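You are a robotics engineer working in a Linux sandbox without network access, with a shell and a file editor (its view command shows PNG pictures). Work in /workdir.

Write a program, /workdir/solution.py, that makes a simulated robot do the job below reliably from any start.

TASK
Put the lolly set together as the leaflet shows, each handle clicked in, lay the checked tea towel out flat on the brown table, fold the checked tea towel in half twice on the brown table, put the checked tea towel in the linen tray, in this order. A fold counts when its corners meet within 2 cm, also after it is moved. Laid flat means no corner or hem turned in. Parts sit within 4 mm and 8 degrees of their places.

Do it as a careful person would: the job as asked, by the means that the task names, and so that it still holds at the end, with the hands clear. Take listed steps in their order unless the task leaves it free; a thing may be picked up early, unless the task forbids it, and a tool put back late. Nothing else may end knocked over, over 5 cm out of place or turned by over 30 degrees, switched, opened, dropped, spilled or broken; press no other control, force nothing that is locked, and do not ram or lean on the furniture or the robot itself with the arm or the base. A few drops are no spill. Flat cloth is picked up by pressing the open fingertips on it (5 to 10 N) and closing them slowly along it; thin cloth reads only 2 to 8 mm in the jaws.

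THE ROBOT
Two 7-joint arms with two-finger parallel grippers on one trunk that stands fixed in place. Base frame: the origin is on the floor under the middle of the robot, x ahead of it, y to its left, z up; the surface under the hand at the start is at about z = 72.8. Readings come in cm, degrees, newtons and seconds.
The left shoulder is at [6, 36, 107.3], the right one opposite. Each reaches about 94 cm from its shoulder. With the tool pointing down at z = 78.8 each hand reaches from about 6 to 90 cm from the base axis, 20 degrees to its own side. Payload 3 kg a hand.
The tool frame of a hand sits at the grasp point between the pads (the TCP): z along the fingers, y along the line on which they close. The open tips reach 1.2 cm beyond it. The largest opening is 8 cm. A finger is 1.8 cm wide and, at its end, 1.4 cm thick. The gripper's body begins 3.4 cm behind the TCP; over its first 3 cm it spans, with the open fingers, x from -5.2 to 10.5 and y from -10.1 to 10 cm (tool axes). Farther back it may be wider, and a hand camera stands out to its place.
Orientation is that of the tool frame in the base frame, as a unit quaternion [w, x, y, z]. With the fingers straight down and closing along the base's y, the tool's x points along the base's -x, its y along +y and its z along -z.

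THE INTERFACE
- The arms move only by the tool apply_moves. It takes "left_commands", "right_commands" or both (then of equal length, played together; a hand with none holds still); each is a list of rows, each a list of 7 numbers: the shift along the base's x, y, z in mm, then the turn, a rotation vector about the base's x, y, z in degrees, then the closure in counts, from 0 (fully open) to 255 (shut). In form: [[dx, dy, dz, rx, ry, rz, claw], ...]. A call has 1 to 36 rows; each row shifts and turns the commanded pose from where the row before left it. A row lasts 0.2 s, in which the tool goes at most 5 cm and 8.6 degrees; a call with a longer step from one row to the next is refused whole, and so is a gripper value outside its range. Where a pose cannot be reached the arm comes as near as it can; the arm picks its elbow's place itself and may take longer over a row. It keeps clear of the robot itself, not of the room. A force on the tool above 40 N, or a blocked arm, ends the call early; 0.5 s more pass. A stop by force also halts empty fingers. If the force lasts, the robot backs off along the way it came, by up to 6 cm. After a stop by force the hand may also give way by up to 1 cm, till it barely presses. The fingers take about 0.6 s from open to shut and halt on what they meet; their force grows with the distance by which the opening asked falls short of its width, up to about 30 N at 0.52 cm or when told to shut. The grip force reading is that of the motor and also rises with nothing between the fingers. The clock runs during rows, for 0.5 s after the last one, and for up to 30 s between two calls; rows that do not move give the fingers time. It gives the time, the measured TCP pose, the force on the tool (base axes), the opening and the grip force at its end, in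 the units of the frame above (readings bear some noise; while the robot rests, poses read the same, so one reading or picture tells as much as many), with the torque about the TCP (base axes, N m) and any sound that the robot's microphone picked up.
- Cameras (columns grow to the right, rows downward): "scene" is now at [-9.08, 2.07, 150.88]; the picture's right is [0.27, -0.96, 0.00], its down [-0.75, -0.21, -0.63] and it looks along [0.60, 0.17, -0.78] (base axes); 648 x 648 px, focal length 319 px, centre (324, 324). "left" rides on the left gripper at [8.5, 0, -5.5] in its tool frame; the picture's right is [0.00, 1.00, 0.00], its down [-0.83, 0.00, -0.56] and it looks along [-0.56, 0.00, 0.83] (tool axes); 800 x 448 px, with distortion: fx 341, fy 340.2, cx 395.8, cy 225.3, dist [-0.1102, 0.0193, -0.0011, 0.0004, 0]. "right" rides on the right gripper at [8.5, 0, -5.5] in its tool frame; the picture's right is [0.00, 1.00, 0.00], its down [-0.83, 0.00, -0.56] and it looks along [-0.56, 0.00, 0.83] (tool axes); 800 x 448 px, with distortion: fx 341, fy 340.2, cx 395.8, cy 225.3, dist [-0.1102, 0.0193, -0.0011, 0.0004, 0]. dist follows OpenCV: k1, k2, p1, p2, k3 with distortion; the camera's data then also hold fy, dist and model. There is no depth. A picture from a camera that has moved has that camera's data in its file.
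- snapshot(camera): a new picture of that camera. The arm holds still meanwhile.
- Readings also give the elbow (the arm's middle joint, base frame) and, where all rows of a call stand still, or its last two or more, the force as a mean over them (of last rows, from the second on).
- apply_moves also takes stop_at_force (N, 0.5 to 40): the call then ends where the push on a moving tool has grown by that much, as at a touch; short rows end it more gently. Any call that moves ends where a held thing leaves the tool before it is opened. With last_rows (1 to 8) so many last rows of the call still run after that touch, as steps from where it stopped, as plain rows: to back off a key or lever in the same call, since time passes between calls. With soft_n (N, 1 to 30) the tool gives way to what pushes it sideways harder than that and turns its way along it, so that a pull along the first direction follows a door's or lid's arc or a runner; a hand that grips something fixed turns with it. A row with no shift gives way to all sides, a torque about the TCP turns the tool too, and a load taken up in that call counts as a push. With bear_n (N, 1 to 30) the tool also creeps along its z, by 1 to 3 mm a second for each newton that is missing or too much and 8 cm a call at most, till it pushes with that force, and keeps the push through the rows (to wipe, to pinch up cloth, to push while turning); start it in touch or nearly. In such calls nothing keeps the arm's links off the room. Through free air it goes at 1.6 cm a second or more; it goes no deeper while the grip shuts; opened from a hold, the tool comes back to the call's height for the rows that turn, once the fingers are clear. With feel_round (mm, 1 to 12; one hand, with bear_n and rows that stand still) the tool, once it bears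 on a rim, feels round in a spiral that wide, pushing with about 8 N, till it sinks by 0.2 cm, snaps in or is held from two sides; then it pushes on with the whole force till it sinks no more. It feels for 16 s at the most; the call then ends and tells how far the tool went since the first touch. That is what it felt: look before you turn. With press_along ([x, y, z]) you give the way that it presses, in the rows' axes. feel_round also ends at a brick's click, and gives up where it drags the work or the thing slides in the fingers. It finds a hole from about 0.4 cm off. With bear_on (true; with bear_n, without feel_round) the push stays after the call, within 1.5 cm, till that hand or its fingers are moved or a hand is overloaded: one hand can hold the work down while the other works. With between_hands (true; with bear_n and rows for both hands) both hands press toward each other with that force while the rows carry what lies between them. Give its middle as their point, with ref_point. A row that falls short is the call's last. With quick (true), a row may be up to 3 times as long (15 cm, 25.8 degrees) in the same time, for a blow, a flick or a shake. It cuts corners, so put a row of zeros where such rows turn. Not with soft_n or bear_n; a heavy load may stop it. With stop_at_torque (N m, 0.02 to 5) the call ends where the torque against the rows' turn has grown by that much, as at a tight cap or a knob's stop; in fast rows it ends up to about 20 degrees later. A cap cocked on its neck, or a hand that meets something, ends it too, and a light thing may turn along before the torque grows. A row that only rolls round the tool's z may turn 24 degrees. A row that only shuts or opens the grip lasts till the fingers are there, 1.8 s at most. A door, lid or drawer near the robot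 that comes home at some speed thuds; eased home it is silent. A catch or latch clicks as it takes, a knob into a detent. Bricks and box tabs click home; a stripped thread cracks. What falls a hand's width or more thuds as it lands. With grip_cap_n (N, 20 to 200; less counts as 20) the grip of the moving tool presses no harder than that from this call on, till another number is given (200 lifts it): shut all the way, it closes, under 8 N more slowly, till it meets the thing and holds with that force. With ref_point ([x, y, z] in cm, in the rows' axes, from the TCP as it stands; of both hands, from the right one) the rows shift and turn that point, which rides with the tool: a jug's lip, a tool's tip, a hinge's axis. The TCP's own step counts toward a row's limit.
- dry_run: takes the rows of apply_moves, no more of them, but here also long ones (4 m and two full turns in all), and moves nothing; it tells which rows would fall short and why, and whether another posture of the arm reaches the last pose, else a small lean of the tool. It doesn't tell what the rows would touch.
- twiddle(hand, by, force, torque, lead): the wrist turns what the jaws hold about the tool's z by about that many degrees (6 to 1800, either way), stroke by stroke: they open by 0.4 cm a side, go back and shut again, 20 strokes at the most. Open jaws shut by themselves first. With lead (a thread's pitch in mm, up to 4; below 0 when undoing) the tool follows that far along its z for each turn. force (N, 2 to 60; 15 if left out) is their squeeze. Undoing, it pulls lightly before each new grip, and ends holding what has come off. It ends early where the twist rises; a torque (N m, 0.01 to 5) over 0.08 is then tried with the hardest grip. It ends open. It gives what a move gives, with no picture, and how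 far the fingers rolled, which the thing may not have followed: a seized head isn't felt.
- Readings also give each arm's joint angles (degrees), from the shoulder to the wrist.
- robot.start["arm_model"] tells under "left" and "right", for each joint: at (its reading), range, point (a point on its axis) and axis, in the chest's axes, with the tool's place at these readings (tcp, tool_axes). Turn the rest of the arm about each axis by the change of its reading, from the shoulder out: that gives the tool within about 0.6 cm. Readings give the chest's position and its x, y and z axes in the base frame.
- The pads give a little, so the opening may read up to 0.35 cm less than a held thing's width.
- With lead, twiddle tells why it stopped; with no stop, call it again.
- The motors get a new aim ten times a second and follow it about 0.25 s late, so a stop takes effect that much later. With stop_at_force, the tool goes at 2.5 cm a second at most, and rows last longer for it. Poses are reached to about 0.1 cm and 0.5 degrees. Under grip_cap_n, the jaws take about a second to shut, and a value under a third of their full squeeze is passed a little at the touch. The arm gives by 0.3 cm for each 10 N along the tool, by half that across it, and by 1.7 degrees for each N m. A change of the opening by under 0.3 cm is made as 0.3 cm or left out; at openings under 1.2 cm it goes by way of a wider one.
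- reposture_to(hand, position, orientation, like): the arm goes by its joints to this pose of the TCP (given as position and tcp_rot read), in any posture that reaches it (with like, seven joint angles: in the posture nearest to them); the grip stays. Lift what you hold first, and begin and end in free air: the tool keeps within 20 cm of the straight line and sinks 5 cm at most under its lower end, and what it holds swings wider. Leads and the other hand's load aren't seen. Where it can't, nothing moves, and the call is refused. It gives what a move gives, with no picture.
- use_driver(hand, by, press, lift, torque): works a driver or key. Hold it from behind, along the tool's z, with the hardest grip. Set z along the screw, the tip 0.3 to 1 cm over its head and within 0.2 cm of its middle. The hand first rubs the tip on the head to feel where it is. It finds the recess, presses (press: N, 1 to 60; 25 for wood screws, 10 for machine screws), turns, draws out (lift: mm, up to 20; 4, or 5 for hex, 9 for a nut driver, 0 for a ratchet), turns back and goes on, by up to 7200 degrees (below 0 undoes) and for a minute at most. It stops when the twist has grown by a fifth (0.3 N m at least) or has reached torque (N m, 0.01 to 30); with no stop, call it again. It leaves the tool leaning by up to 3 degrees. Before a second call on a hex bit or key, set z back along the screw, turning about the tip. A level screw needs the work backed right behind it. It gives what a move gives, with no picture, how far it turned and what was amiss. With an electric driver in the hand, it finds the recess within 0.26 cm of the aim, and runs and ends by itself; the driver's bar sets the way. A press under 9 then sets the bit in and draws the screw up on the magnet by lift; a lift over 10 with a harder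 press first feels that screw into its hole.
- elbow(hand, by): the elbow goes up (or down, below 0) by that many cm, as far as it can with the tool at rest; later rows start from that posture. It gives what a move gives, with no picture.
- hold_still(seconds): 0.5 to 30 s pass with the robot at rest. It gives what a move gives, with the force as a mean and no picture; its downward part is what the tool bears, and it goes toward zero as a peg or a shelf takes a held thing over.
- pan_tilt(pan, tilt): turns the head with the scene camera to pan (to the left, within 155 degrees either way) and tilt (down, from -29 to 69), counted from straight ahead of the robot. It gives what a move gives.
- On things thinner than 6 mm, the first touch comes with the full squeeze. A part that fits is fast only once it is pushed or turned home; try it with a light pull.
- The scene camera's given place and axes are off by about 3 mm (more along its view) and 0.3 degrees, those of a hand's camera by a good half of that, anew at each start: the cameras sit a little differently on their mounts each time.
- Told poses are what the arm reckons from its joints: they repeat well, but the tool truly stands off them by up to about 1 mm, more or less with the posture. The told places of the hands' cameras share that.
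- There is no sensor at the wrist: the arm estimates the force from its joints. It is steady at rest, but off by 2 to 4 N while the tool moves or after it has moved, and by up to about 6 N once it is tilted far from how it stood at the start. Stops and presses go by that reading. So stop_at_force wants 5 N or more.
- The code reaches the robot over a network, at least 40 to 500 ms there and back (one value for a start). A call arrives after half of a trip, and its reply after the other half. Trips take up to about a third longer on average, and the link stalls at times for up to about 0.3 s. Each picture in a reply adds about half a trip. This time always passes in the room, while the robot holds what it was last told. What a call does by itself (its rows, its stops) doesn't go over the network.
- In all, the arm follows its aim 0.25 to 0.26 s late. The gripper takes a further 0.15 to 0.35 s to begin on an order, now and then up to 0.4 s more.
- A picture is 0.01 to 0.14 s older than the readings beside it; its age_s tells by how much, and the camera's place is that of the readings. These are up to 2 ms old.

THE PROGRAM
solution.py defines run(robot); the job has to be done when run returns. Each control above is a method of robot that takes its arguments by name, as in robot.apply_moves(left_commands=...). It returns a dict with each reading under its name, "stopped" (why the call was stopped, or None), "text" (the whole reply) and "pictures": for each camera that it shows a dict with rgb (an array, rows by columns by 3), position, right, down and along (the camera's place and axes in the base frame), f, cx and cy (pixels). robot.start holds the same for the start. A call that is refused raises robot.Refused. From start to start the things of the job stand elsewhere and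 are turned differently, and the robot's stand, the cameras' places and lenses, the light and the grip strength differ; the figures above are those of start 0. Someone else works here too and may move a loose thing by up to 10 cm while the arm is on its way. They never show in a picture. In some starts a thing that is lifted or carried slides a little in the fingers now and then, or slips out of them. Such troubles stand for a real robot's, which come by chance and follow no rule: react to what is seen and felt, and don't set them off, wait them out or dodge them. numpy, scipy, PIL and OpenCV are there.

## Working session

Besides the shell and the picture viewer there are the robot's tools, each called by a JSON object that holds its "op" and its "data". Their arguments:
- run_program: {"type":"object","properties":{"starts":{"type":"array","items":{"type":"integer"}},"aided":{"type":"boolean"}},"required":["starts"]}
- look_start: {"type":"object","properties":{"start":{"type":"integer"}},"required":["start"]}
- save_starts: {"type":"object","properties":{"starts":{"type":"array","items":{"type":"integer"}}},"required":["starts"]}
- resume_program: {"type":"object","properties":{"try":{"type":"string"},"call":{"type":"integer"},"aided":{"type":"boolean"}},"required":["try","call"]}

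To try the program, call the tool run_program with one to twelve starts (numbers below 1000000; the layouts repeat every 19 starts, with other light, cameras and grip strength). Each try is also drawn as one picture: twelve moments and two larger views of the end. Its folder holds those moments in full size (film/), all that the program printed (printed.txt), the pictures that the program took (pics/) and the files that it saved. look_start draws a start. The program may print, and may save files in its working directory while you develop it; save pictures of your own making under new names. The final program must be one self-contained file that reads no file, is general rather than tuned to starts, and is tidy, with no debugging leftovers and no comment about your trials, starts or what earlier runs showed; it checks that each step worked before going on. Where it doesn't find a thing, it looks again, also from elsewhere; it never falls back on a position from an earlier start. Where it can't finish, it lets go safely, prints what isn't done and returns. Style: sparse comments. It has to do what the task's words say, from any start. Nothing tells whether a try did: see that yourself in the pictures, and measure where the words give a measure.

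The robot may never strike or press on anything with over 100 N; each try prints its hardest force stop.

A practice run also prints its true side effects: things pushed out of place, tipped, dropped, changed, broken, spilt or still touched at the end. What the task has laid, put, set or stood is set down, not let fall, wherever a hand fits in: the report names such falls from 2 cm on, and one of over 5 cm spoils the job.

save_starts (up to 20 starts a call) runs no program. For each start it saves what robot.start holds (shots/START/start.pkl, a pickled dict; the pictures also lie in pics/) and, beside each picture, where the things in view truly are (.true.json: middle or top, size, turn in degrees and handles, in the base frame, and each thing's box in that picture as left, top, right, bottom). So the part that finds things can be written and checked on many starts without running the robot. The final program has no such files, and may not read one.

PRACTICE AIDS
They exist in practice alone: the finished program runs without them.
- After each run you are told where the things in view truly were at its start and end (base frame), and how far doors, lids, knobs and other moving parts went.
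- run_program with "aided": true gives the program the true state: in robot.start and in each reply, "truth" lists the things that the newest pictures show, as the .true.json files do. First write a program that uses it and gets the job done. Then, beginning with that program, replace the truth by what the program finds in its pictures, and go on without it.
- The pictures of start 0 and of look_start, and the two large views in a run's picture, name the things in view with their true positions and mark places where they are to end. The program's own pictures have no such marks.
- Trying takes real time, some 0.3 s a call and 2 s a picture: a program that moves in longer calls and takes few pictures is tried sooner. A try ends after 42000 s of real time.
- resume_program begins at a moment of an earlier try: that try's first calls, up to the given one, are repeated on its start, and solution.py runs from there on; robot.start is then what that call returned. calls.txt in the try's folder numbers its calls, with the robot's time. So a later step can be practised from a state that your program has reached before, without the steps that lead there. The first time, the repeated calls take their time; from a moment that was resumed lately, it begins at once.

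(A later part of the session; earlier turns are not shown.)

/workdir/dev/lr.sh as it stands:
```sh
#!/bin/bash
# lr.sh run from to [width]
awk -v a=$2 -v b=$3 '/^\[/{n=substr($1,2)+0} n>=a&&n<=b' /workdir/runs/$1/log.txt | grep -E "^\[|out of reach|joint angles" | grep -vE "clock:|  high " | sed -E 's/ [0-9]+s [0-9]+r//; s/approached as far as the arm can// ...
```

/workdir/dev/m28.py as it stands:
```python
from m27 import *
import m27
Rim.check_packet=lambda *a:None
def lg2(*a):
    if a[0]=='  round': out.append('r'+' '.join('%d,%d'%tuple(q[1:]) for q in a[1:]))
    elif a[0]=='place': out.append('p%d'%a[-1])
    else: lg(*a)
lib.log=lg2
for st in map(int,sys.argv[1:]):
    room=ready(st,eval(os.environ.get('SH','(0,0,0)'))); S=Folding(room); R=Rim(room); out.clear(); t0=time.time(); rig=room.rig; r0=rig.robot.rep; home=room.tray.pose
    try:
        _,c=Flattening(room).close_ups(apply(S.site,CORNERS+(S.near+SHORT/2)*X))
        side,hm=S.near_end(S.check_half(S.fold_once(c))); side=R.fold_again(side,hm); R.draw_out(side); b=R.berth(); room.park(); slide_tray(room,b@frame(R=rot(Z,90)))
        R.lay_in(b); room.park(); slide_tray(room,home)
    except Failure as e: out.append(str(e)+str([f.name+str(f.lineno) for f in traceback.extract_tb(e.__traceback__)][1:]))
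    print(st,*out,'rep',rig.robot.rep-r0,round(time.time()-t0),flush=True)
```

```bash
cd /workdir/dev; (V=1 OMP_NUM_THREADS=1 python3 m28.py 8 > /tmp/o8 2>&1 &) ; cat ../src/22_lolly.py | sed -n '1,94p;134,455p'
```

```text
# ---------------------------------------------------------------- the lolly set

class Assembly:
    """The right hand picks each part, the left holds it while the right takes it anew, the right sets it in."""

    def __init__(self, room):
        self.room, self.rig = room, room.rig
        self.misses, self.put_aside, self.pressed = [], [], set()

    def run(self):
        troubled = False
        for _ in range(24):
            try:
                if troubled:
                    self.recover()
                troubled, pictures = False, self.survey()
                if self.straighten(pictures):
                    continue
                if len(self.room.seated) == len(SEATS) and not self.make_room():
                    return
                for index in range(len(SEATS)):
                    if index not in self.room.seated:
                        self.fill(index)
            except Failure as trouble:
                log("TROUBLE", trouble)  #D
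                troubled = True
        raise Failure("the lolly set is not complete")

    def seat(self, index):
        return self.room.stand.pose @ SEATS[index][1]

    def survey(self):
        room = self.room
        pictures = room.look_at("right", self.misses[-1][:3, 3], 30, (60, -60)) if self.misses else []
        for across, distance, yaws in ((-31, 50, (45, 0, -45)), (-8, 46, (60, 15)), (-45, 42, (20, -25)), (-31, 40, (75, -70))):
            pictures += room.look_at("right", apply(room.table.pose, [24, across, 0]), distance, yaws)
            if not room.felt:
                room.feel_table(pictures)
            self.take_stock(pictures)
            log("stock", list(room.seated), " ".join(f"{t.shape.name[0]}{np.round(t.middle[:2], 1)}{angle_between(t.pose[:3, 2], Z):.0f}{'L' * t.leaning}" for t in [room.stand, room.block] + room.loose if t), room.z)  #D
            dump(room, f"room{CALLS[0]}.pkl")  #D
            if room.stand and len(room.loose) + len(room.seated) == len(SEATS):
                break
        if room.stand is None:
            raise Failure("the lolly stand was not found")
        return pictures

    def take_stock(self, pictures):
        room = self.room
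        if room.stand and fit(room.stand, [(p, hiders(p, room.things())) for p in pictures], (0.6, 0.6, 0, 0, 0, 3)) < 0.6:
            room.stand = None
        room.block, room.loose, room.seated = None, [], {}
        room.stand = room.stand or find(STAND, pictures, room.table, room.things())
        if room.stand is None:
            return
        room.stand.pose[2, 3] = room.z
        room.block = find(BLOCK, pictures, room.table, room.things())
        expected = [Thing(shape, self.seat(k)) for k, (shape, _) in enumerate(SEATS)]
        for index in reversed(range(len(SEATS))):
            if coverage(expected[index], pictures, room.things()) > 0.55:
                room.seated[index] = expected[index]
        for index in reversed(range(len(SEATS))):
            part = None if index in room.seated else find(SEATS[index][0], pictures, room.table, room.things())
            if part:
                room.loose.append(part)

    def straighten(self, pictures):
        """Sets a part right that leans in its place or has not been pressed home; tells whether there was one."""
        room, rig = self.room, self.rig
        for index, part in room.seated.items():
            if part.shape is HANDLE or part.shape is MOULD and index + 3 not in room.seated:
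                seen = Thing(part.shape, part.pose)
                fit(seen, [(p, hiders(p, room.things(part))) for p in pictures], (0, 0, 0, 5, 8, 0),
                    frame(at_height(part.middle, room.z + 4), part.pose[:3, :3]), (8, 5, 3))
                log("  lean", index, gap(seen.pose, part.pose)[1])  #D
                grasp = SETTINGS[part.shape][0]
                setting = self.setting_pose(index, grasp.pose, grasp.width + 1.6)
                loose = part.shape is HANDLE and index not in self.pressed
                if setting and (loose or gap(seen.pose, part.pose)[1] > 5.5):
                    rig.asked["right"] = grasp.width + (3.6 if part.shape is HANDLE else 2.2)
                    room.travel({"right": shifted(setting[0], 6 * Z)}, {"right": setting[1]})
                    if rig.probe("right", shifted(setting[0], 0.3 * Z), 0.5, 8):
                        raise Failure(f"the fingers met something on the way to a {part.shape.name}")
                    rig.clicked = False
                    rig.grip("right", grasp.opening)
                    self.close_on("right", part, grasp)
                    if loose:
                        self.pressed.add(index)
                        with contextlib.suppress(Failure):
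                            self.click(index, setting[0])
                    self.let_go("right", 1.0)
                    return True
        return False


    def fill(self, index):
        shape = SEATS[index][0]
        settings = [g for g in SETTINGS[shape] if self.setting_pose(index, g.pose, g.width)]
        if not settings:
            raise Failure(f"the place of a {shape.name} is out of reach")
        relays = [Grasp(r.pose, r.width, r.cost + self.next_grasp(r, settings)[0]) for r in RELAYS[shape]]
        parts = [part for part in self.room.loose if part.shape is shape]
        plans = [plan for part in parts for plan in self.pick_plans("right", part, PICKS[shape], relays)]
        if min((plan[0] for plan in plans), default=np.inf) > 1.0 + 0.5 * (shape is not HANDLE) + 0.4 * len(self.put_aside):
            shifts = [plan for part in parts for hand in HANDS for plan in self.pick_plans(hand, part, SHIFTS[shape])]
            if not shifts:
                raise Failure(f"no {shape.name} is within reach")
            self.pick(*min(shifts, key=lambda plan: plan[0])[1:])
            raise Failure(f"a {shape.name} has to be put down where there is more room")
        log("fill", index, "cost", min(plans, key=lambda plan: plan[0])[0])  #D
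        self.pick(*min(plans, key=lambda plan: plan[0])[1:])
        self.hand_over("right", relays)
        self.hand_over("left", settings)
        self.insert(index)
        self.put_aside.clear()

    @staticmethod
    def next_grasp(held, choices):
        """The best grasp for the second hand beside the first, with its cost."""
        best = (np.inf, None)
        for grasp in sorted(choices, key=lambda g: g.cost):
            if grasp.cost >= best[0]:
                break
            cost = grasp.cost + tightness(hand_gap(held.pose, held.width, grasp.pose, grasp.width), 1.0)
            if cost < best[0]:
                best = cost, grasp
        return best

    def pick_plans(self, hand, part, choices, relays=None):
        room, arm = self.room, self.rig.arms[hand]
        picks = [g for g in choices if (part.pose @ g.pose)[2, 2] < (-0.6 if relays else -0.45)]
        tools = [self.pick_pose(part, g) for g in picks]
        if not picks:
            return []
        joints, slack = arm.solve(tools)
        slack = np.minimum(slack, arm.solve([backed(t, 10) for t in tools], joints)[1])
        points, plans = room.obstacles(part), []
        costs = [g.cost + max(20 - s, 0) / 30 + 0.4 * sum(np.less(gap(tool, miss), (1.5, 20)).all() for miss in self.misses)
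                 for g, s, tool in zip(picks, slack, tools)]
        for k in np.argsort(costs):
            if slack[k] < 4 or any(plan[0] <= costs[k] for plan in plans):
                continue
            parts = [p for back in (0, 3, 6, 10) for p in hand_parts(backed(tools[k], back), picks[k].opening)]
            free = min(clearance(parts, points), parts[2].lowest - room.z, room.arm_room(hand, joints[k], points))
            if gap(tools[k], part.pose @ picks[k].pose)[0] > 0.9 or free > 0 and clearance(parts, part.skin) < 0.15:
                continue
            cost = costs[k] + tightness(free, 1.2) + 0.5 * (clearance(parts, room.heap) < 0)
            if np.isfinite(cost) and relays:
                cost += self.next_grasp(picks[k], relays)[0]
            if np.isfinite(cost):
                plans.append((cost, hand, part, picks[k], joints[k]))
        return plans

    def pick_pose(self, part, grasp):
        tool = part.pose @ grasp.pose
        lowest = min(f.lowest for f in fingers(tool, grasp.opening))
        return shifted(tool, max(0.0, self.room.z + 0.15 - lowest) * Z)

    def take(self, hand, part, grasp, joints):
        room, rig = self.room, self.rig
        log("  pick", hand, part.middle, grasp.pose[:3, 3], grasp.pose[:3, 2], grasp.width)  #D
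        rig.asked[hand] = grasp.opening
        self.misses.append(self.pick_pose(part, grasp))
        room.travel({hand: backed(self.pick_pose(part, grasp), 10), OTHER[hand]: room.home(OTHER[hand])}, {hand: joints})
        planned = part.middle
        for back in (2.5, 0.0):
            picture = rig.look(hand)
            share = fit(part, [(picture, hiders(picture, room.things()))],
                        (0.4, 0.4, 0.2, 5, 5, 5) if part.leaning else (0.6, 0.6, 0.03, 0, 0, 6), reaches=(14, 8, 4, 3))
            log("  pick look", round(share, 2), part.middle - planned)  #D
            if share < (0.58 - 0.03 * min(len(self.misses), 5) if back else 0.3) or norm(planned - part.middle) > 0.9:
                raise Failure(f"a {part.shape.name} is not where it was")
            tool = backed(self.pick_pose(part, grasp), back)
            rig.probe(hand, tool, 0.5, 8)
            if not rig.is_at(hand, tool, 0.4):
                raise Failure(f"the fingers met something on the way to a {part.shape.name}")
        self.close_on(hand, part, grasp)
        self.misses.pop()

    def pick(self, hand, part, grasp, joints):
        room, rig = self.room, self.rig
        self.take(hand, part, grasp, joints)
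        room.loose.remove(part)
        if clearance([room.stand], part.skin) < 0.5:
            # The stand's sides are open, and a part may reach under its top.
            points = skin_of(room.solids(hand, rig.pose(hand)))
            away = max((2.5 * heading(a) for a in range(0, 360, 20)), key=lambda by: clearance(room.things(), points + by))
            room.go({hand: shifted(rig.pose(hand), away + 0.1 * Z)}, speed=0.6)
        room.go({hand: shifted(rig.pose(hand), 2 * Z)}, speed=1.0)

    def close_on(self, hand, part, grasp):
        width = self.rig.grip(hand, 0.0)
        log("  closed", hand, width, grasp.width, self.rig.force(hand))  #D
        if not max(grasp.width - 0.5, 0.05) < width < grasp.span + 0.4:
            self.rig.grip(hand, grasp.opening)
            raise Failure(f"the {hand} hand did not get hold of a {part.shape.name}")
        self.room.carried[hand] = part.shape, inverse(part.pose) @ self.rig.pose(hand)

    def watch(self, hand, pictures):
        """Finds how the part truly sits in the hand, where it may have slid or turned."""
        room, rig = self.room, self.rig
        shape, hold = room.carried[hand]
        tool = pictures[0].tool
        views = [(p, hiders(p, room.things()) + hand_parts(rig.pose(OTHER[p.camera]), rig.opening(OTHER[p.camera])))
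                 for p in pictures]
        note('watch', hand=hand, shape=shape.name, hold=hold, n=len(pictures), poses={h: rig.pose(h) for h in HANDS}, openings={h: rig.opening(h) for h in HANDS}, things=[(t.shape.name, t.pose) for t in room.things()])  #D
        fits = []
        for x, z, turn in itertools.product((0, 0.7, -0.7), (0, 0.7, -0.5), (0, 18, -18)):
            part = Thing(shape, tool @ twist([x, 0, z, 0, turn, 0]) @ inverse(hold))
            share = fit(part, views, (0.3, 0.08, 0.3, 1.5, 6, 1.5), tool, (14, 8, 5, 3), shape is MOULD)
            length = sum(match_outline(part, picture, 3, others)[3] for picture, others in views)
            fits.append(((share - 0.15) * length * (1 - np.dot(gap(part.pose @ hold, tool), (1 / 8, 1 / 80))), share, part))
            if fits[0][1] > 0.72:
                break
        _, top, best = max(fits, key=lambda f: f[0])
        if top < 0.4:
            raise Failure(f"the {shape.name} is not to be seen in the {hand} hand")
        slip = inverse(tool) @ best.pose @ hold  #D
        log("  watch", hand, round(top, 2), slip[:3, 3], rotvec(slip[:3, :3]))  #D
        room.carried[hand] = shape, inverse(best.pose) @ tool
        return best

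    def meeting(self, giver, shape, holds):
        """A pose of the part, low over the middle of the table, at which both hands reach their holds with ease."""
        room, rig = self.room, self.rig
        spots, _, free = room.free_spots((44, 78), (-26, 24))
        ground = (0.45 * np.maximum(20 - room.run_off(spots), 0) + 0.35 * np.maximum(8 - free, 0) + 0.05 * norm(spots[:, :2] - [56, 0])
                  + 0.05 * norm((spots - rig.place(giver))[:, :2]))
        left, right = holds["left"][:3, 2], holds["right"][:3, 2]
        level = aim((0, 0, 0), -Z, Y)[:3, :3] @ aim((0, 0, 0), right + left + 1e-3, right - left)[:3, :3].T
        body = skin_of([p for h in HANDS for back in (0, 5, 10) for p in hand_parts(backed(holds[h], back), 5.0)])
        body = 1.5 * np.unique(np.round((np.vstack([body, shape.skin]) - shape.middle) / 1.5), axis=0)
        relief, poses, costs = room.relief(), [], []
        for yaw, pitch, roll in itertools.product((0, 20, -20, 40, -40), (0, 18, -18, 36), (0, 15, -15)):
            R = rot(Z, yaw) @ rot(Y, -pitch) @ rot(X, roll) @ level
            low = (body @ R.T)[body @ R[2] < 9]
            heights = (relief(spots[:, None] + low) - low[:, 2]).max(1)
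            here = ground + heights + 0.02 * (abs(yaw) + abs(pitch) + abs(roll))
            for _ in range(5):
                k = here.argmin()
                poses.append(frame(spots[k] + heights[k] * Z - R @ shape.middle, R))
                costs.append(here[k])
                here[norm(spots - spots[k]) < 9] = np.inf
        costs, joints, withdrawn = np.array(costs), {}, {}
        for hand in HANDS:
            tools = [pose @ holds[hand] for pose in poses]
            joints[hand], slack = rig.arms[hand].solve(tools)
            withdrawn[hand], spare = rig.arms[hand].solve([backed(t, 13) for t in tools], joints[hand])
            slack = np.minimum(slack, spare)
            costs += np.where(slack < 8, np.inf, 0.3 * np.maximum(22 - slack, 0))
            costs += 0.01 * np.abs(joints[hand] - rig.joints(hand)).max(1)
        points = room.obstacles()
        for k in np.argsort(costs)[:np.isfinite(costs).sum()]:
            chosen = {h: joints[h][k] for h in HANDS}
            if min(room.room_between(chosen), *(room.arm_room(h, q[h][k], points) for h in HANDS for q in (joints, withdrawn))) > 2:
                return poses[k], chosen
        raise Failure("the hands find no place to meet")

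    def hand_over(self, giver, choices):
        room, rig, taker = self.room, self.rig, OTHER[giver]
        shape, hold = room.carried[giver]
        _, grasp = self.next_grasp(Grasp(hold, rig.opening(giver), 0), choices)
        if grasp is None:
            raise Failure(f"the {shape.name} leaves no room for the {taker} hand")
        pose, joints = self.meeting(giver, shape, {giver: hold, taker: grasp.pose})
        log("  meet", giver, round(_, 2), apply(pose, shape.middle) - room.z * Z, "rim", round(room.rim_distance(pose[None, :3, 3])[0]), grasp.pose[:3, 3], grasp.pose[:3, 2])  #D
        rig.asked[taker] = grasp.opening
        room.travel({giver: pose @ hold, taker: backed(pose @ grasp.pose, 13)}, joints)
        room.go({taker: backed(pose @ grasp.pose, 6)}, speed=2.0)
        part = self.watch(giver, [rig.look(giver), rig.look(taker)])
        tool = part.pose @ grasp.pose
        if hand_gap(rig.pose(giver), rig.opening(giver), tool, grasp.width) < 0.05:
            raise Failure(f"the {shape.name} has slid too far in the {giver} hand")
        room.go({taker: backed(tool, 2)}, speed=2.0, settle=0)
        if rig.probe(taker, tool, 0.5, 8) and not rig.is_at(taker, tool, 0.3):
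            raise Failure(f"the {taker} hand met something on the way to the {shape.name}")
        self.close_on(taker, part, grasp)
        rig.grip(giver, rig.opening(giver) + 2 * JAW_ROOM)
        del room.carried[giver]
        room.go({giver: backed(rig.pose(giver), 13)}, speed=2.5)

    def setting_pose(self, index, hold, width):
        """The easiest tool pose, with its joints, that puts a part held in this way in its seat."""
        room, arm = self.room, self.rig.arms["right"]
        tools = [self.seat(index) @ turn @ hold for turn in symmetries(SEATS[index][0])]
        joints, slack = arm.solve(tools)
        slack = np.minimum(slack, arm.solve([shifted(t, 9 * Z) for t in tools], joints)[1])
        points, costs = room.obstacles(room.seated.get(index)), []
        for tool, q, s in zip(tools, joints, slack):
            free = min(room.hand_room(hand_parts(tool, width + 1.0), points), room.arm_room("right", q, points))
            costs.append(np.inf if s < 3 else tightness(free, 0.8) + max(25 - s, 0) / 20
                         + np.abs(q - self.rig.joints("right")).max() / 600)
        k = int(np.argmin(costs))
        return (tools[k], joints[k]) if np.isfinite(costs[k]) else None

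    def follow_stand(self, picture, others):
        room, before = self.room, self.room.stand.pose
        views = [(picture, hiders(picture, room.things() + others))]
        share = fit(room.stand, views, (0.4, 0.4, 0, 0, 0, 2), reaches=(12, 6, 4, 3))
        log("  stand", round(share, 2), room.stand.pose[:3, 3] - before[:3, 3], gap(room.stand.pose, before)[1])  #D
        if share < 0.45:
            raise Failure("the stand is not where it was")
        self.reseat()

    def reseat(self):
        for index, part in self.room.seated.items():
            part.pose = self.seat(index)

    def insert(self, index):
        room, rig = self.room, self.rig
        shape, hold = room.carried["right"]
        setting = self.setting_pose(index, hold, rig.opening("right"))
        if setting is None:
            raise Failure(f"the {shape.name} cannot be set in as it is held")
        turn = inverse(self.seat(index)) @ setting[0] @ inverse(hold)

        def goal(height):
            return shifted(self.seat(index) @ turn @ room.carried["right"][1], height * Z)

        room.travel({"right": goal(DEPTHS[shape] + 2.2), "left": room.home("left")}, {"right": setting[1]})
        for height in (DEPTHS[shape] + 0.9, DEPTHS[shape] + 0.4):
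            picture = rig.look("right")
            self.follow_stand(picture, [self.watch("right", [picture])])
            room.go({"right": goal(height)}, speed=1.0)
        rig.clicked = False
        blocked = rig.probe("right", goal(0.4), 0.5, 8) and not rig.is_at("right", goal(0.4), 0.6)
        log("  in", rig.place("right") - goal(0)[:3, 3], rig.force("right"), blocked)  #D
        if blocked:
            rig.send({"right": [rig.row("right")] * 2}, bear_n=8, feel_round=5, press_along=[0, 0, -1])
            log("  felt", rig.place("right") - goal(0)[:3, 3], extra(rig))  #D
            if rig.place("right")[2] > goal(DEPTHS[shape] - 1.2)[2, 3]:
                raise Failure(f"the {shape.name} does not go into its place")
        if shape is HANDLE:
            self.click(index, self.seat(index) @ turn @ hold)
        elif not rig.probe("right", goal(-1.0), 0.12, 7) or abs(rig.place("right")[2] - goal(0)[2, 3]) > 0.55:
            raise Failure(f"the {shape.name} does not sit in its place")
        log("  home", rig.place("right") - goal(0)[:3, 3], rig.force("right"), extra(rig)[:12])  #D
        self.let_go("right", 1.0)
        room.seated[index] = Thing(shape, self.seat(index))

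    def click(self, index, home):
        """Presses a handle home; where it stays cocked in its mould, the fingers let it settle and take it anew."""
        rig = self.rig
        for force in (28, 31, 34):
            if rig.place("right")[2] > home[2, 3] + 0.6 and not rig.clicked:
                rig.send({"right": [rig.row("right")] * 2}, bear_n=force - 4, feel_round=4, press_along=[0, 0, -1])
                log("  felt plug", rig.place("right") - home[:3, 3], extra(rig))  #D
            if not rig.clicked:
                rig.move("right", shifted(rig.pose("right"), -2.8 * Z), speed=0.12, stop_at_force=force)
            if not rig.clicked:
                log("  no click", rig.place("right") - home[:3, 3], extra(rig))  #D
                rig.grip("right", rig.opening("right") + 1.2)
                rig.move("right", shifted(home, 0.4 * Z), speed=0.3)
                rig.grip("right", 0.0)
            if rig.clicked:
                return self.pressed.add(index)
        raise Failure("a handle did not click in")

    def let_go(self, hand, by):
        self.rig.grip(hand, min(self.rig.opening(hand) + by, OPEN))
        self.room.carried.pop(hand, None)
        self.room.go({hand: backed(self.rig.pose(hand), 9)}, speed=2.0)

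    def put_down(self, hand):
        """Sets the part in a hand on a free place of the table, as nearly at rest as the hold allows."""
        room, rig = self.room, self.rig
        shape, hold = room.carried[hand]
        stances = []
        for rest, turn, share in itertools.product(shape.rests, symmetries(shape), np.linspace(0, 1, 7)):
            tool = rest @ turn @ hold
            tilt = share * angle_between(tool[:3, 2], -Z)
            tool = frame(R=rot(np.cross(tool[:3, 2], -Z), tilt)) @ tool
            part = Thing(shape, tool @ inverse(hold))
            tool = shifted(tool, -at_height(part.middle, part.lowest))
            *tips, body = hand_parts(tool, rig.opening(hand) + 1.0)
            if min(body.lowest - 0.8, *(tip.lowest + 0.3 for tip in tips)) > 0 and tool[2, 2] < -0.45:
                stances.append((tilt + 20 * tool[2, 2], tool))
        stance = min(stances, key=lambda s: s[0], default=(0, down(TIP * Z)))[1]
        spots, rim, free = room.free_spots((38, 70), (-58, 12))
        worth = np.minimum(free, 13) + 2 * np.minimum(rim, 10) - 0.05 * norm(spots[:, :2] - [52, -25])
        worth -= np.maximum(rig.arms[hand].span(spots) - 70, 0) + np.maximum(rig.arms["right"].span(spots) - 66, 0) / 2
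        worth -= sum(np.maximum(6 - norm(spots - spot) / 2, 0) for spot in self.put_aside)
        tools = [frame(spot, rot(Z, yaw)) @ stance for spot in spots[np.argsort(-worth)[:60:4]] for yaw in range(0, 360, 20)]
        joints, slack = rig.arms[hand].solve(tools)
        points = room.obstacles()
        costs = np.array([tightness(clearance(hand_parts(t, OPEN), points), 3.0) for t in tools]) + np.arange(len(tools)) / 200
        for k in np.argsort(costs + np.maximum(25 - slack, 0) / 20 + (np.abs(joints - rig.joints(hand)).max(1) / 120) ** 2):
            if slack[k] > 4 and np.isfinite(costs[k]) and room.arm_room(hand, joints[k], points) > 1:
                room.travel({hand: shifted(tools[k], 3 * Z), OTHER[hand]: room.home(OTHER[hand])}, {hand: joints[k]})
                rig.probe(hand, shifted(tools[k], -1.0 * Z), 0.3, 6)
                self.put_aside.append(rig.place(hand))
                log("  put down", hand, tools[k][:3, 3], rig.place(hand), tools[k][:3, 2])  #D
                return self.let_go(hand, 4.0)
        raise Failure(f"there is no room to put the {shape.name} down")

    def recover(self):
        room, rig = self.room, self.rig
        rig.rest()
        holders = [hand for hand in room.carried if rig.opening(hand) > 0.06][:1]
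        room.carried = {hand: room.carried[hand] for hand in holders}
        for hand in set(HANDS) - set(holders):
            if rig.asked[hand] == 0:
                rig.grip(hand, rig.opening(hand) + 2 * JAW_ROOM)
            rig.move(hand, backed(rig.pose(hand), 8), speed=2.0)
        for hand in holders:
            if room.hand_room(room.solids(hand, rig.pose(hand)), room.obstacles()) < 1:
                rig.move(hand, shifted(rig.pose(hand), 5 * Z), speed=1.5)
            self.put_down(hand)
        room.park()
        room.find_furniture()


def tightness(room, enough):
    return np.inf if room < 0.12 else 2 * max(1 - room / enough, 0) ** 2
```

```bash
cd /workdir/dev; ./lr.sh 117_start60 262 620 130 | grep -vE "posture|high |travel" | sed 's/ [0-9.]*s [0-9]*r\]/]/' | head -90
```

```text
[263]   in [-0.03 -0.03  0.36] [-1.3  1.2  1.6] False
[264]   home [ 0.12  0.01 -0.1 ] [0.5 0.3 4.6] heard: snap 
[266] fill 6 cost 0.84
[266]   pick right [ 56.01 -13.66  76.49] [ 0.07 -0.2   3.89] [-0.25  0.68  0.69] 4.25
[270]   pick look 0.88 [-0.04 -0.14  0.02]
[272]   pick look 0.62 [-0.08 -0.08  0.1 ]
[274]   closed right 4.33 4.25 [-1.2  0.   2.4]
[275]   meet right 0.89 [68.   -2.    5.87] rim 23 [-0.1   0.27  1.02] [ 0.33 -0.91  0.26]
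[281]   watch right 0.59 [ 0.25  0.04 -0.07] [-0.33 -2.56 -0.7 ]
[284]   closed left 0.99 1.1 [ 1.9  1.8 -1.6]
[286]   meet left 0.0 [70.   -2.    9.18] rim 25 [ 0.   -0.07  5.29] [ 0.    0.24 -0.97]
[291]   watch left 0.6 [-0.4  -0.02  0.45] [ 0.02 -0.66  0.06]
[294]   closed right 4.26 4.25 [0.3 3.  1.5]
[298]   watch right 0.61 [-0.1  -0.04  0.22] [ 0.37 -0.42  0.14]
[298]   stand 0.88 [-0.06 -0.04  0.  ] 0.18
[300]   watch right 0.71 [-0.11  0.02  0.15] [-0.2  -2.28  0.2 ]
[300]   stand 0.92 [-0.02  0.01  0.  ] 0.06
[303]   in [-0.   -0.02  2.11] [-1.8  0.1  2.5] True
[304]   felt [ 0.35 -0.48  0.84] the right tool went since the first touch: [0.24, -0.46, -1.23] | stopped in row 2 (r
[305] TROUBLE the funnel does not sit in its place
[315]   put down right [56.78 -5.97 77.22] [56.75 -5.96 76.42] [ 0.4  -0.63 -0.66]
[327] stock [5, 4, 3, 2, 1, 0] s[ 69.3 -26.8]0 b[ 81.  -25.4]0 73.74
[332] stock [5, 4, 3, 2, 1, 0] s[ 69.3 -26.8]0 b[ 80.9 -25.4]0 f[58.6 -7.7]90 73.74
[332]   lean 5 1.84
[332]   lean 4 0.75
[332]   lean 3 0.74
[332] fill 6 cost 0.1
[332]   pick right [58.63 -7.73 75.86] [-0.3   0.05  4.9 ] [ 0.98 -0.17  0.  ] 4.25
[334]   pick look 0.61 [-0.07 -0.29  0.  ]
[336]   pick look 0.49 [-0.04 -0.4   0.01]
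[338]   closed right 4.32 4.25 [-0.4 -0.5  1.6]
[339]   meet right 0.0 [ 76.   -10.    11.72] rim 30 [ 0.25 -0.14  1.02] [-0.84  0.48  0.26]
[343] TROUBLE the funnel is not to be seen in the right hand
[349]   put down right [69.11 -7.92 76.24] [69.11 -7.88 76.22] [ 0.14  0.09 -0.99]
[361] stock [5, 4, 3, 2, 1, 0] s[ 69.3 -26.8]0 b[ 81.  -25.4]0 f[69.8 -5.2]90 73.74
[361]   lean 5 1.65
[361]   lean 4 1.17
[361]   lean 3 0.26
[361] fill 6 cost 0.1
[361]   pick right [69.84 -5.2  75.86] [-0.3  -0.05  4.9 ] [0.98 0.17 0.  ] 4.25
[365]   pick look 0.32 [-0.01 -0.53  0.  ]
[365] TROUBLE a funnel is not where it was
[381] stock [5, 4, 3, 2, 1, 0] s[ 69.2 -26.9]0 b[ 81.  -25.5]0 73.74
[385] stock [5, 4, 3, 2, 1, 0] s[ 69.3 -26.8]0 b[ 80.9 -25.5]0 f[70.8 -6.2]180 73.74
[385]   lean 5 2.05
[385]   lean 4 0.59
[385]   lean 3 0.93
[385] fill 6 cost 0.84
[385]   pick right [70.78 -6.16 76.41] [ 0.19 -0.11  3.89] [-0.62  0.36  0.69] 4.25
[387]   pick look 0.29 [ 0.34 -0.59  0.  ]
[387] TROUBLE a funnel is not where it was
[406] stock [5, 4, 3, 2, 1, 0] s[ 69.3 -26.9]0 b[ 80.9 -25.5]0 73.74
[410] stock [5, 4, 3, 2, 1, 0] s[ 69.3 -26.9]0 b[ 80.9 -25.5]0 f[70.8 -6.2]180 73.74
[410]   lean 5 1.98
[410]   lean 4 0.7
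[410]   lean 3 1.14
[410] fill 6 cost 0.84
[410]   pick right [70.75 -6.23 76.42] [-0.19  0.11  3.89] [ 0.62 -0.36  0.69] 4.25
[412]   pick look 0.21 [ 0.22  0.22 -0.  ]
[412] TROUBLE a funnel is not where it was
[430] stock [5, 4, 3, 2, 1, 0] s[ 69.2 -26.9]0 b[ 80.9 -25.5]0 73.74
[434] stock [5, 4, 3, 2, 1, 0] s[ 69.3 -26.9]0 b[ 80.9 -25.5]0 f[70.8 -6.2]180 73.74
[434]   lean 5 2.03
[434]   lean 4 0.73
[434]   lean 3 1.18
[434] fill 6 cost 0.84
[434]   pick right [70.81 -6.2  76.42] [-0.14  0.17  3.89] [ 0.46 -0.55  0.69] 4.25
[436]   pick look 0.21 [ 0.18  0.06 -0.  ]
[436] TROUBLE a funnel is not where it was
[454] stock [5, 4, 3, 2, 1, 0] s[ 69.3 -26.9]0 b[ 81.  -25.5]0 73.74
[458] stock [5, 4, 3, 2, 1, 0] s[ 69.3 -26.9]0 b[ 80.9 -25.5]0 73.74
[462] stock [5, 4, 3, 2, 1, 0] s[ 69.3 -26.8]0 b[ 81.  -25.5]0 73.74
[466] stock [5, 4, 3, 2, 1, 0] s[ 69.2 -26.8]0 b[ 80.9 -25.5]0 73.74
[466]   lean 5 1.99
[466]   lean 4 0.34
[466]   lean 3 0.8
[466] TROUBLE no funnel is within reach
[485] stock [5, 4, 3, 2, 1, 0] s[ 69.3 -26.9]0 b[ 81.  -25.5]0 73.74
[489] stock [5, 4, 3, 2, 1, 0] s[ 69.3 -26.9]0 b[ 80.9 -25.5]0 f[70.8 -6.2]180 73.74
[489]   lean 5 2.11
[489]   lean 4 0.58
[489]   lean 3 1.12
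[489] fill 6 cost 1.07
[489]   pick right [70.78 -6.24 76.43] [-0.21 -0.04  3.89] [0.71 0.12 0.69] 4.25
[491]   pick look 0.21 [ 0.1   0.25 -0.  ]
[491] TROUBLE a funnel is not where it was
[494] PARK escape
[511] stock [5, 4, 3, 2, 1, 0] s[ 69.3 -26.9]0 b[ 80.9 -25.5]0 f[70.  -5.1]69 73.74
[511]   lean 5 1.95
[511]   lean 4 0.7
```

```bash
cd /workdir/dev; cat /tmp/o8; COLS=3 BOX=0,0,800,448 python3 v14.py 530 "\] TROUBLE (a|the) funnel" right 117_start60:0,1,2,3 117_start73:1,2; cat ../src/10_vision.py | sed -n '/^def colour_map/,/^def [a-z]*(/p' | head -70
```

```text
def colour_map(picture, colour):
    """How much each pixel looks like one of the colours of the job, from 0 to 1."""
    if colour not in picture.cache:
        a, b, light = tints(cv2.GaussianBlur(picture.rgb, (0, 0), 0.6))
        a0, b0, light0 = tints(backdrop(picture.rgb))
        da, db, lighter = a - a0, b - b0, np.log((light + 6) / (light0 + 6))
        grey = ramp((a + b) / (a0 + b0), 0.62, 0.36) * ramp(light, 25, 45)
        deep = ramp(da + db + 0.4 * np.maximum(lighter, 0), 0.28, 0.5) * ramp(da, 0.02, 0.1) * ramp(light, 30, 55)
        washed_out = ramp(lighter, 0.19, 0.29) * ramp(da - 0.35 * db, -0.075, -0.04) * ramp(light, 150, 180)
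        glaring = ramp(light, 235, 250) * ramp(lighter, 0.08, 0.15) * ramp(b, 0.03, 0.07)
        top, floor = background(picture)
        picture.cache.update(
            orange=np.max([deep * ramp(db - da - 0.25 * floor, -0.33, -0.26), washed_out * ramp(db - da, -0.08, -0.01),
                           glaring * top], 0),
            blue=ramp(a + b, -0.2, -0.45) * ramp(b, 0.0, -0.12),
            green=ramp(a, 0.05, -0.2) * ramp(b + 0.5 * a, 0.2, 0.4),
            pale=grey * ramp(a + b, -0.6, -0.35) * ramp(b - a, 0.3, 0.18),
            check=ramp(b - a, 0.12, 0.2) * ramp(a, -0.04, -0.09) * ramp(b + a, 0.25, 0.15) * ramp(b, -0.06, -0.01),
            cloth=grey * ramp(b, -0.2, -0.12) * ramp(b, 0.5, 0.4),
            wood=ramp(db - da, 0.07, 0.13) * ramp(da, 0.12, 0.05) * ramp(db, -0.06, -0.01) * ramp(da, -0.35, -0.25),
            brown=brownness(a, b),
            redness=a + 0.5,
            black=ramp(light / np.median(light[-150:, 250:-250]), 0.7, 0.45))
    return picture.cache[colour]


# ---------------------------------------------------------------- shapes

class Hull:
    """A convex solid."""

    def __init__(self, corners):
        self.corners = np.asarray(corners, float)
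        hull = ConvexHull(self.corners)
        self.planes, face = np.unique(hull.equations.round(6), axis=0, return_inverse=True)
        face = face.ravel()
        edges = [(*np.delete(hull.simplices[i], k), face[i], face[j])
                 for i, near in enumerate(hull.neighbors) for k, j in enumerate(near) if face[i] < face[j]]
        self.edges, self.faces = np.hsplit(np.array(edges), 2)

    def distance(self, points):
        """Signed distance, which near edges errs on the short side."""
        return (points @ self.planes[:, :3].T + self.planes[:, 3]).max(-1)

    def entry(self, eye, points, grow):
        """Where the line from the eye (0) through each point (1) enters the solid; inf if it misses."""
        height = self.planes[:, :3] @ eye + self.planes[:, 3] - grow
        rate = (points - eye) @ self.planes[:, :3].T
        cut = -height / np.where(np.abs(rate) < 1e-9, 1e-9, rate)
        near, far = np.where(rate < 0, cut, -np.inf).max(1), np.where(rate >= 0, cut, np.inf).min(1)
        return np.where((near < far) & (far > 0), near, np.inf)

    def outline(self, eye, spacing):
        """Points on the silhouette and the outward direction at each."""
        facing = self.planes[:, :3] @ eye + self.planes[:, 3] > 0
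        a, b = self.corners[self.edges[facing[self.faces[:, 0]] != facing[self.faces[:, 1]]].T]
        outward = unit(np.cross(b - a, a - eye))
        outward *= np.sign(((a - self.corners.mean(0)) * outward).sum(1, keepdims=True))
        counts = np.maximum(1, np.round(norm(np.cross(b - a, unit(a - eye))) / spacing)).astype(int)
        edge = np.repeat(np.arange(len(a)), counts)
        share = (np.arange(len(edge)) - (np.cumsum(counts) - counts)[edge] + 0.5) / counts[edge]
        return a[edge] + share[:, None] * (b - a)[edge], outward[edge]


def box(low, high):
```

View /workdir/dev/a.png

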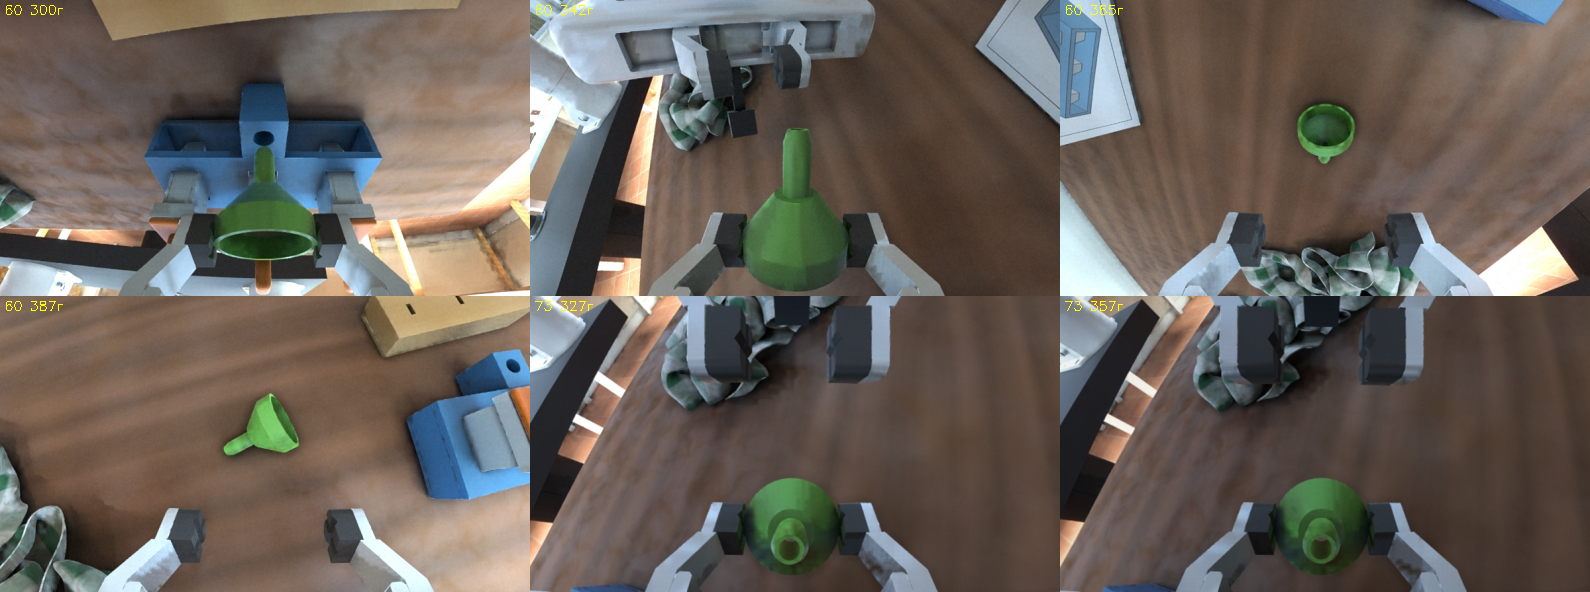

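```bash
cd /workdir/dev; cat /tmp/o8; cat ../src/14_fit.py; sed -n '/^def coverage/,$p' ../src/16_world.py | head -110; cat v3.py | head -40
```

```text
8 p-75 . SHORT['fold_once'] 0 1 [2.2 9.9] [2.4 0. ] [  39.   89.  -25.   26.   28.   53. -139.] [ 29.  26.  -2. 144.   5.   9.   8.] left hand out of reach r-131,33 -130,34 r-131,33 -130,34 SWUNG['park'] SWUNG['park'] rep 31 30
# ---------------------------------------------------------------- fitting shapes to pictures

def match_outline(thing, picture, reach, others=(), faint=False):
    """Pairs points of the thing's silhouette with the colour edges found within `reach` pixels."""
    local, outward = thing.outline(picture)
    points = apply(thing.pose, local)
    pixels = picture.project(points)
    keep = picture.inside(pixels, 4) & (picture.depth(points) > 2)
    for other in others:
        if other is not thing and keep.any():
            behind_too = other.shape.colour == thing.shape.colour
            keep[keep] = other.entry(picture.eye, points[keep], 0.15) > (1e3 if behind_too else 1.0)
    if not keep.any():
        return np.zeros((0, 3)), np.zeros((0, 2)), np.zeros((0, 2)), 0
    local, pixels = local[keep], pixels[keep]
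    normals = unit(picture.project(apply(thing.pose, local + 0.02 * outward[keep])) - pixels)
    steps = np.arange(-reach - 4, reach + 4.1, 0.5)
    lines = pixels[:, None] + steps[:, None] * normals[:, None]
    profile = sample(picture.rgb, lines).astype(np.float32)
    alike = ndimage.uniform_filter1d(sample(colour_map(picture, thing.shape.colour), lines), 3, axis=1)
    drop = alike[:, 5:-11] - alike[:, 11:-5]
    if faint:
        shade = ndimage.uniform_filter1d(np.log(profile + 10), 3, axis=1)
        drop = np.maximum(drop, alike[:, 5:-11] * np.tanh(norm(shade[:, 5:-11] - shade[:, 11:-5]) / 0.22) * 0.9)
    best = (drop * (1 - 0.35 * np.abs(steps[8:-8]) / reach)).argmax(1)
    rows = np.arange(len(best))
    window = profile[rows[:, None], best[:, None] + np.arange(2, 15)]
    change = window[:, :2].mean(1) - window[:, -2:].mean(1)
    slope = np.maximum(((window[:, :-1] - window[:, 1:]) * change[:, None]).sum(-1), 0)
    slope = np.maximum(slope - 0.3 * slope.max(1, keepdims=True), 0) + 1e-6
    offset = steps[best + 8] + slope @ np.arange(-2.75, 3, 0.5) / slope.sum(1)
    good = drop[rows, best] > 0.4
    return local[good], (pixels + offset[:, None] * normals)[good], normals[good], len(good)


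def fit(thing, views, spread, axes=None, reaches=(10, 6, 4, 3), faint=False):
    """Moves the thing until its silhouette lies on the edges in the views.

    A view is a picture with the things that may hide this one. `spread` is the expected error of
    the pose, as shifts and turns in the frame `axes`; a zero holds that freedom fixed. Returns the
    share of the silhouette that lies on an edge.
    """
    axes = frame(thing.middle) if axes is None else axes
    first = inverse(axes) @ thing.pose
    basis = np.diag(np.asarray(spread, float))[np.nonzero(spread)]
    state, errors, total = np.zeros(len(basis)), np.zeros(0), 0

    def residuals(v, matches):
        pose = axes @ twist(v @ basis) @ first
        return np.concatenate([((picture.project(apply(pose, local)) - pixels) * normals).sum(1)
                               for (picture, _), (local, pixels, normals, _) in zip(views, matches)])

    for reach in reaches:
        matches = [match_outline(thing, picture, reach, others, faint) for picture, others in views]
        total = sum(m[3] for m in matches)
        if sum(len(m[0]) for m in matches) < 8:
            return 0.0
        state, errors = robust_solve(lambda v: residuals(v, matches), state, reach / 4, 60)
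        thing.pose = axes @ twist(state @ basis) @ first
    return float(ramp(np.abs(errors), 3.0, 1.0).sum() / total)


def robust_solve(residuals, state, scale, trust):
    """Gauss-Newton with outliers weighed down and a unit prior on the state."""
    unit_steps = np.eye(len(state))
    for widen in (3, 2, 1, 1, 1):
        errors = residuals(state)
        J = np.column_stack([(residuals(state + 1e-3 * e) - errors) * 1e3 for e in unit_steps])
        weight = min(4, trust / len(errors)) / (1 + (errors / (scale * widen)) ** 2)
        state = state - np.linalg.solve(J.T @ (weight[:, None] * J) + unit_steps, J.T @ (weight * errors) + state)
    return state, residuals(state)


def calibrate_mount(pictures):
    """How a hand camera truly sits, from where it sees the pads of its own fingers."""
    spread = np.array([0.15, 0.15, 0.25, 0.05, 0.05, 0.2])
    state = np.zeros(6)

    def residuals(v, matches):
        for picture in pictures:
            picture.pose = picture.told @ twist(v * spread)
        return np.concatenate([((picture.project(apply(pad.pose, local)) - pixels) * normals).sum(1)
                               for picture, pad, (local, pixels, normals, _) in matches])

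    for reach in (14, 8, 4, 3):
        matches = [(p, pad, match_outline(pad, p, reach)) for p in pictures for pad in fingers(p.tool, p.opening, PAD)]
        state, errors = robust_solve(lambda v: residuals(v, matches), state, reach / 4, 2000)
    return twist(state * spread), float((np.abs(errors) < 1.5).sum() / sum(m[2][3] for m in matches))


def coverage(thing, pictures, others):
    """Share of the thing's unhidden outside that shows its colour."""
    inner = thing.middle + 0.85 * (thing.skin - thing.middle)
    seen = [np.zeros(1)]
    for picture in pictures:
        shown = picture.inside(picture.project(inner))
        for other in hiders(picture, others):
            shown &= other.entry(picture.eye, inner, 0.1) > 1
        if shown.any():
            seen.append(sample(colour_map(picture, thing.shape.colour), picture.project(inner[shown])))
    return float(np.concatenate(seen).mean())


def hiders(picture, things=()):
    return list(things) + ([] if picture.tool is None else fingers(picture.tool, picture.opening))


def shadow(picture, things, grow=2):
    canvas = np.zeros((picture.height, picture.width), np.uint8)
    for thing in things:
        thing.draw(picture, canvas)
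    return morph(canvas, cv2.MORPH_DILATE, grow)


def towel_map(picture):
    """Pixels of the checked cloth, told from other pale things by its green stripes."""
    if "towel" not in picture.cache:
        per_cm = picture.focal[0] / max(1.3 * (picture.eye[2] - TABLE_HEIGHT), 10.0)
        stripes = morph(colour_map(picture, "check") > 0.5, cv2.MORPH_OPEN, 0.2 * per_cm)
        woven = largest(morph(stripes, cv2.MORPH_CLOSE, 2.2 * per_cm))
        woven &= woven.sum() > 25 * per_cm ** 2
        near = ndimage.distance_transform_edt(~woven) < 3.2 * per_cm if woven.any() else woven
        picture.cache["towel"] = (largest(near & (colour_map(picture, "cloth") > 0.5)) | woven).astype(np.float32)
    return picture.cache["towel"]


def evidence(picture, colour, known):
    """Per pixel: above 0 where it speaks for a thing of that colour, below 0 where against it."""
    alike = colour_map(picture, colour)
    covering = np.max([colour_map(picture, c) for c in ("orange", "blue", "green", "pale", "wood")], 0)
    votes = alike - 0.3 * (1 - alike) - 1.5 * (1 - covering)
    votes[towel_map(picture) > 0.5] = -0.6
    taken = shadow(picture, [t for t in known if t.shape.colour == colour or t.shape is LEAFLET], 1)
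    votes[taken] = np.minimum(votes[taken], 0.0)
    votes[shadow(picture, hiders(picture))] = 0.0
    return np.minimum(votes, 1 - 0.9 * background(picture)[1])


def find(shape, pictures, table, known):
    """The best match for one more thing of this shape on the table, or None."""
    maps = [evidence(p, shape.colour, known) for p in pictures]
    probe = shape.skin[::1 + len(shape.skin) // 50]
    probe = shape.middle + 0.9 * (probe - shape.middle)
    views = [(p, hiders(p, known)) for p in pictures]
    ground = Plan(table.pose, (0, 62), (-64, 64), 0.6).points.reshape(-1, 3)

    def votes(points):
        seen = np.array([sample(m, p.project(points)) for p, m in zip(pictures, maps)])
        return seen.sum(0) / np.maximum((seen != 0).sum(0), 2)

    def likely(heights):
        points = np.vstack([(ground + z * Z)[votes(ground + z * Z) > 0.25] for z in heights])
        for other in known:
            points = points[other.distance(points) > 0.3]
        return points

    def search(spots, rests, spread):
        guesses, best = [], (0.0, None)
        for rest in rests if len(spots) else ():
            poses = [frame(R=rot(Z, yaw)) @ rest for yaw in range(0, 360, 12)]
            scores = np.array([votes(spots[:, None] + apply(pose, probe)).mean(1) for pose in poses])
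            for _ in range(3):
                turn, spot = np.unravel_index(scores.argmax(), scores.shape)
                guesses.append((scores[turn, spot], shifted(poses[turn], spots[spot])))
                scores[:, norm(spots - spots[spot]) < 3] = -9
        guesses.sort(key=lambda guess: -guess[0])
        for score, pose in guesses[:10]:
            if score > max(guesses[0][0] - 0.35, -0.2):
                thing = Thing(shape, pose, spread[3] > 0)
                share = fit(thing, views, spread, reaches=(9, 6, 4, 3))
                filled = votes(apply(thing.pose, probe)).mean()
                if min(share / 0.4, filled / 0.25) > (0.5 if shape is STAND else 1) and share + filled > best[0]:
                    best = share + filled, thing
                    thing.score = round(share, 2), round(float(filled), 2)  #D
        return best

    spots = np.unique(likely((0.8, 1.6, 2.6)) * (1 - Z), axis=0) + ground[0] * Z
    score, thing = search(spots[::1 + len(spots) // 900], shape.rests, (0.8, 0.8, 0.1, 0, 0, 10))
    if score < 1.45 and shape in DEPTHS:
        spots = likely(np.arange(1.2, 10, 0.8))
        tilts = [rot(Y, tilt) @ rot(Z, spin) for tilt in range(15, 180, 25) for spin in range(0, 1 if shape is FUNNEL else 180, 30)]
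        rival, leaner = search(spots[::1 + len(spots) // 250], [frame(-R @ shape.middle, R) for R in tilts], (0.8,) * 3 + (12,) * 3)
        if rival > max(score + 0.15, 1.25) and leaner.lowest > ground[0, 2] - 0.5:
            return leaner
    return thing


# v3.py run cols k [maxn]: rectified top views after each lay
from tools import *
import re
def top(p,c,w=72,h=56,k=8,z=None,yaw=0):
    u,v=np.meshgrid(np.arange(int(w*k)),np.arange(int(h*k)))
    L=np.stack([h/2-v/k,w/2-u/k,0*u],-1)@rot(Z,yaw).T
    P=L+[c[0],c[1],z]
    px=p.project(P).astype('f4')
    return cv2.remap(p.rgb[...,::-1].copy(),px[...,0],px[...,1],cv2.INTER_CUBIC)
if __name__=='__main__':
  ims=[]
  for r in sys.argv[3:]:
    r,*sel=r.split(':'); room=load_room(r+'*'); k=float(sys.argv[2])
    calls=[l for l in open(rundir(r+'*')+'/calls.txt') if 'snapshot' in l]
    fs=sorted(glob.glob(rundir(r+'*')+'/pics/*.png'),key=lambda f:int(os.path.basename(f).split('_')[0])); fs=[f for f in fs if not os.path.basename(f).startswith('000')]
    num={int(re.findall(r'\d+',l)[0]):f for l,f in zip(calls,fs)}
    L=[l for l in open(rundir(r+'*')+'/log.txt') if 'SHEET' in l and float(l.split('SHEET')[1].split()[0])>.6]
    if sel: L=[L[int(i)] for i in sel[0].split(',') if int(i)<len(L)]
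    for l in L:
        n=int(l[1:].split()[0]); p=load(num[n])
        m=colour_map(p,'check')>.5; m=largest(morph(m,cv2.MORPH_CLOSE,5)); P=p.on_plane(np.argwhere(m)[:,::-1],np.array([0,0,room.z]),Z); c=(P.min(0)+P.max(0))/2
        im=top(p,c,62,46,k=k,z=room.z+.2,yaw=bearing(room.table.pose[:3,0])); cv2.putText(im,r[4:]+' c%d '%n+os.path.basename(num[n])[:4],(4,14),0,.45,(0,255,255)); ims.append(im)
  tile(ims,int(sys.argv[1]))
```

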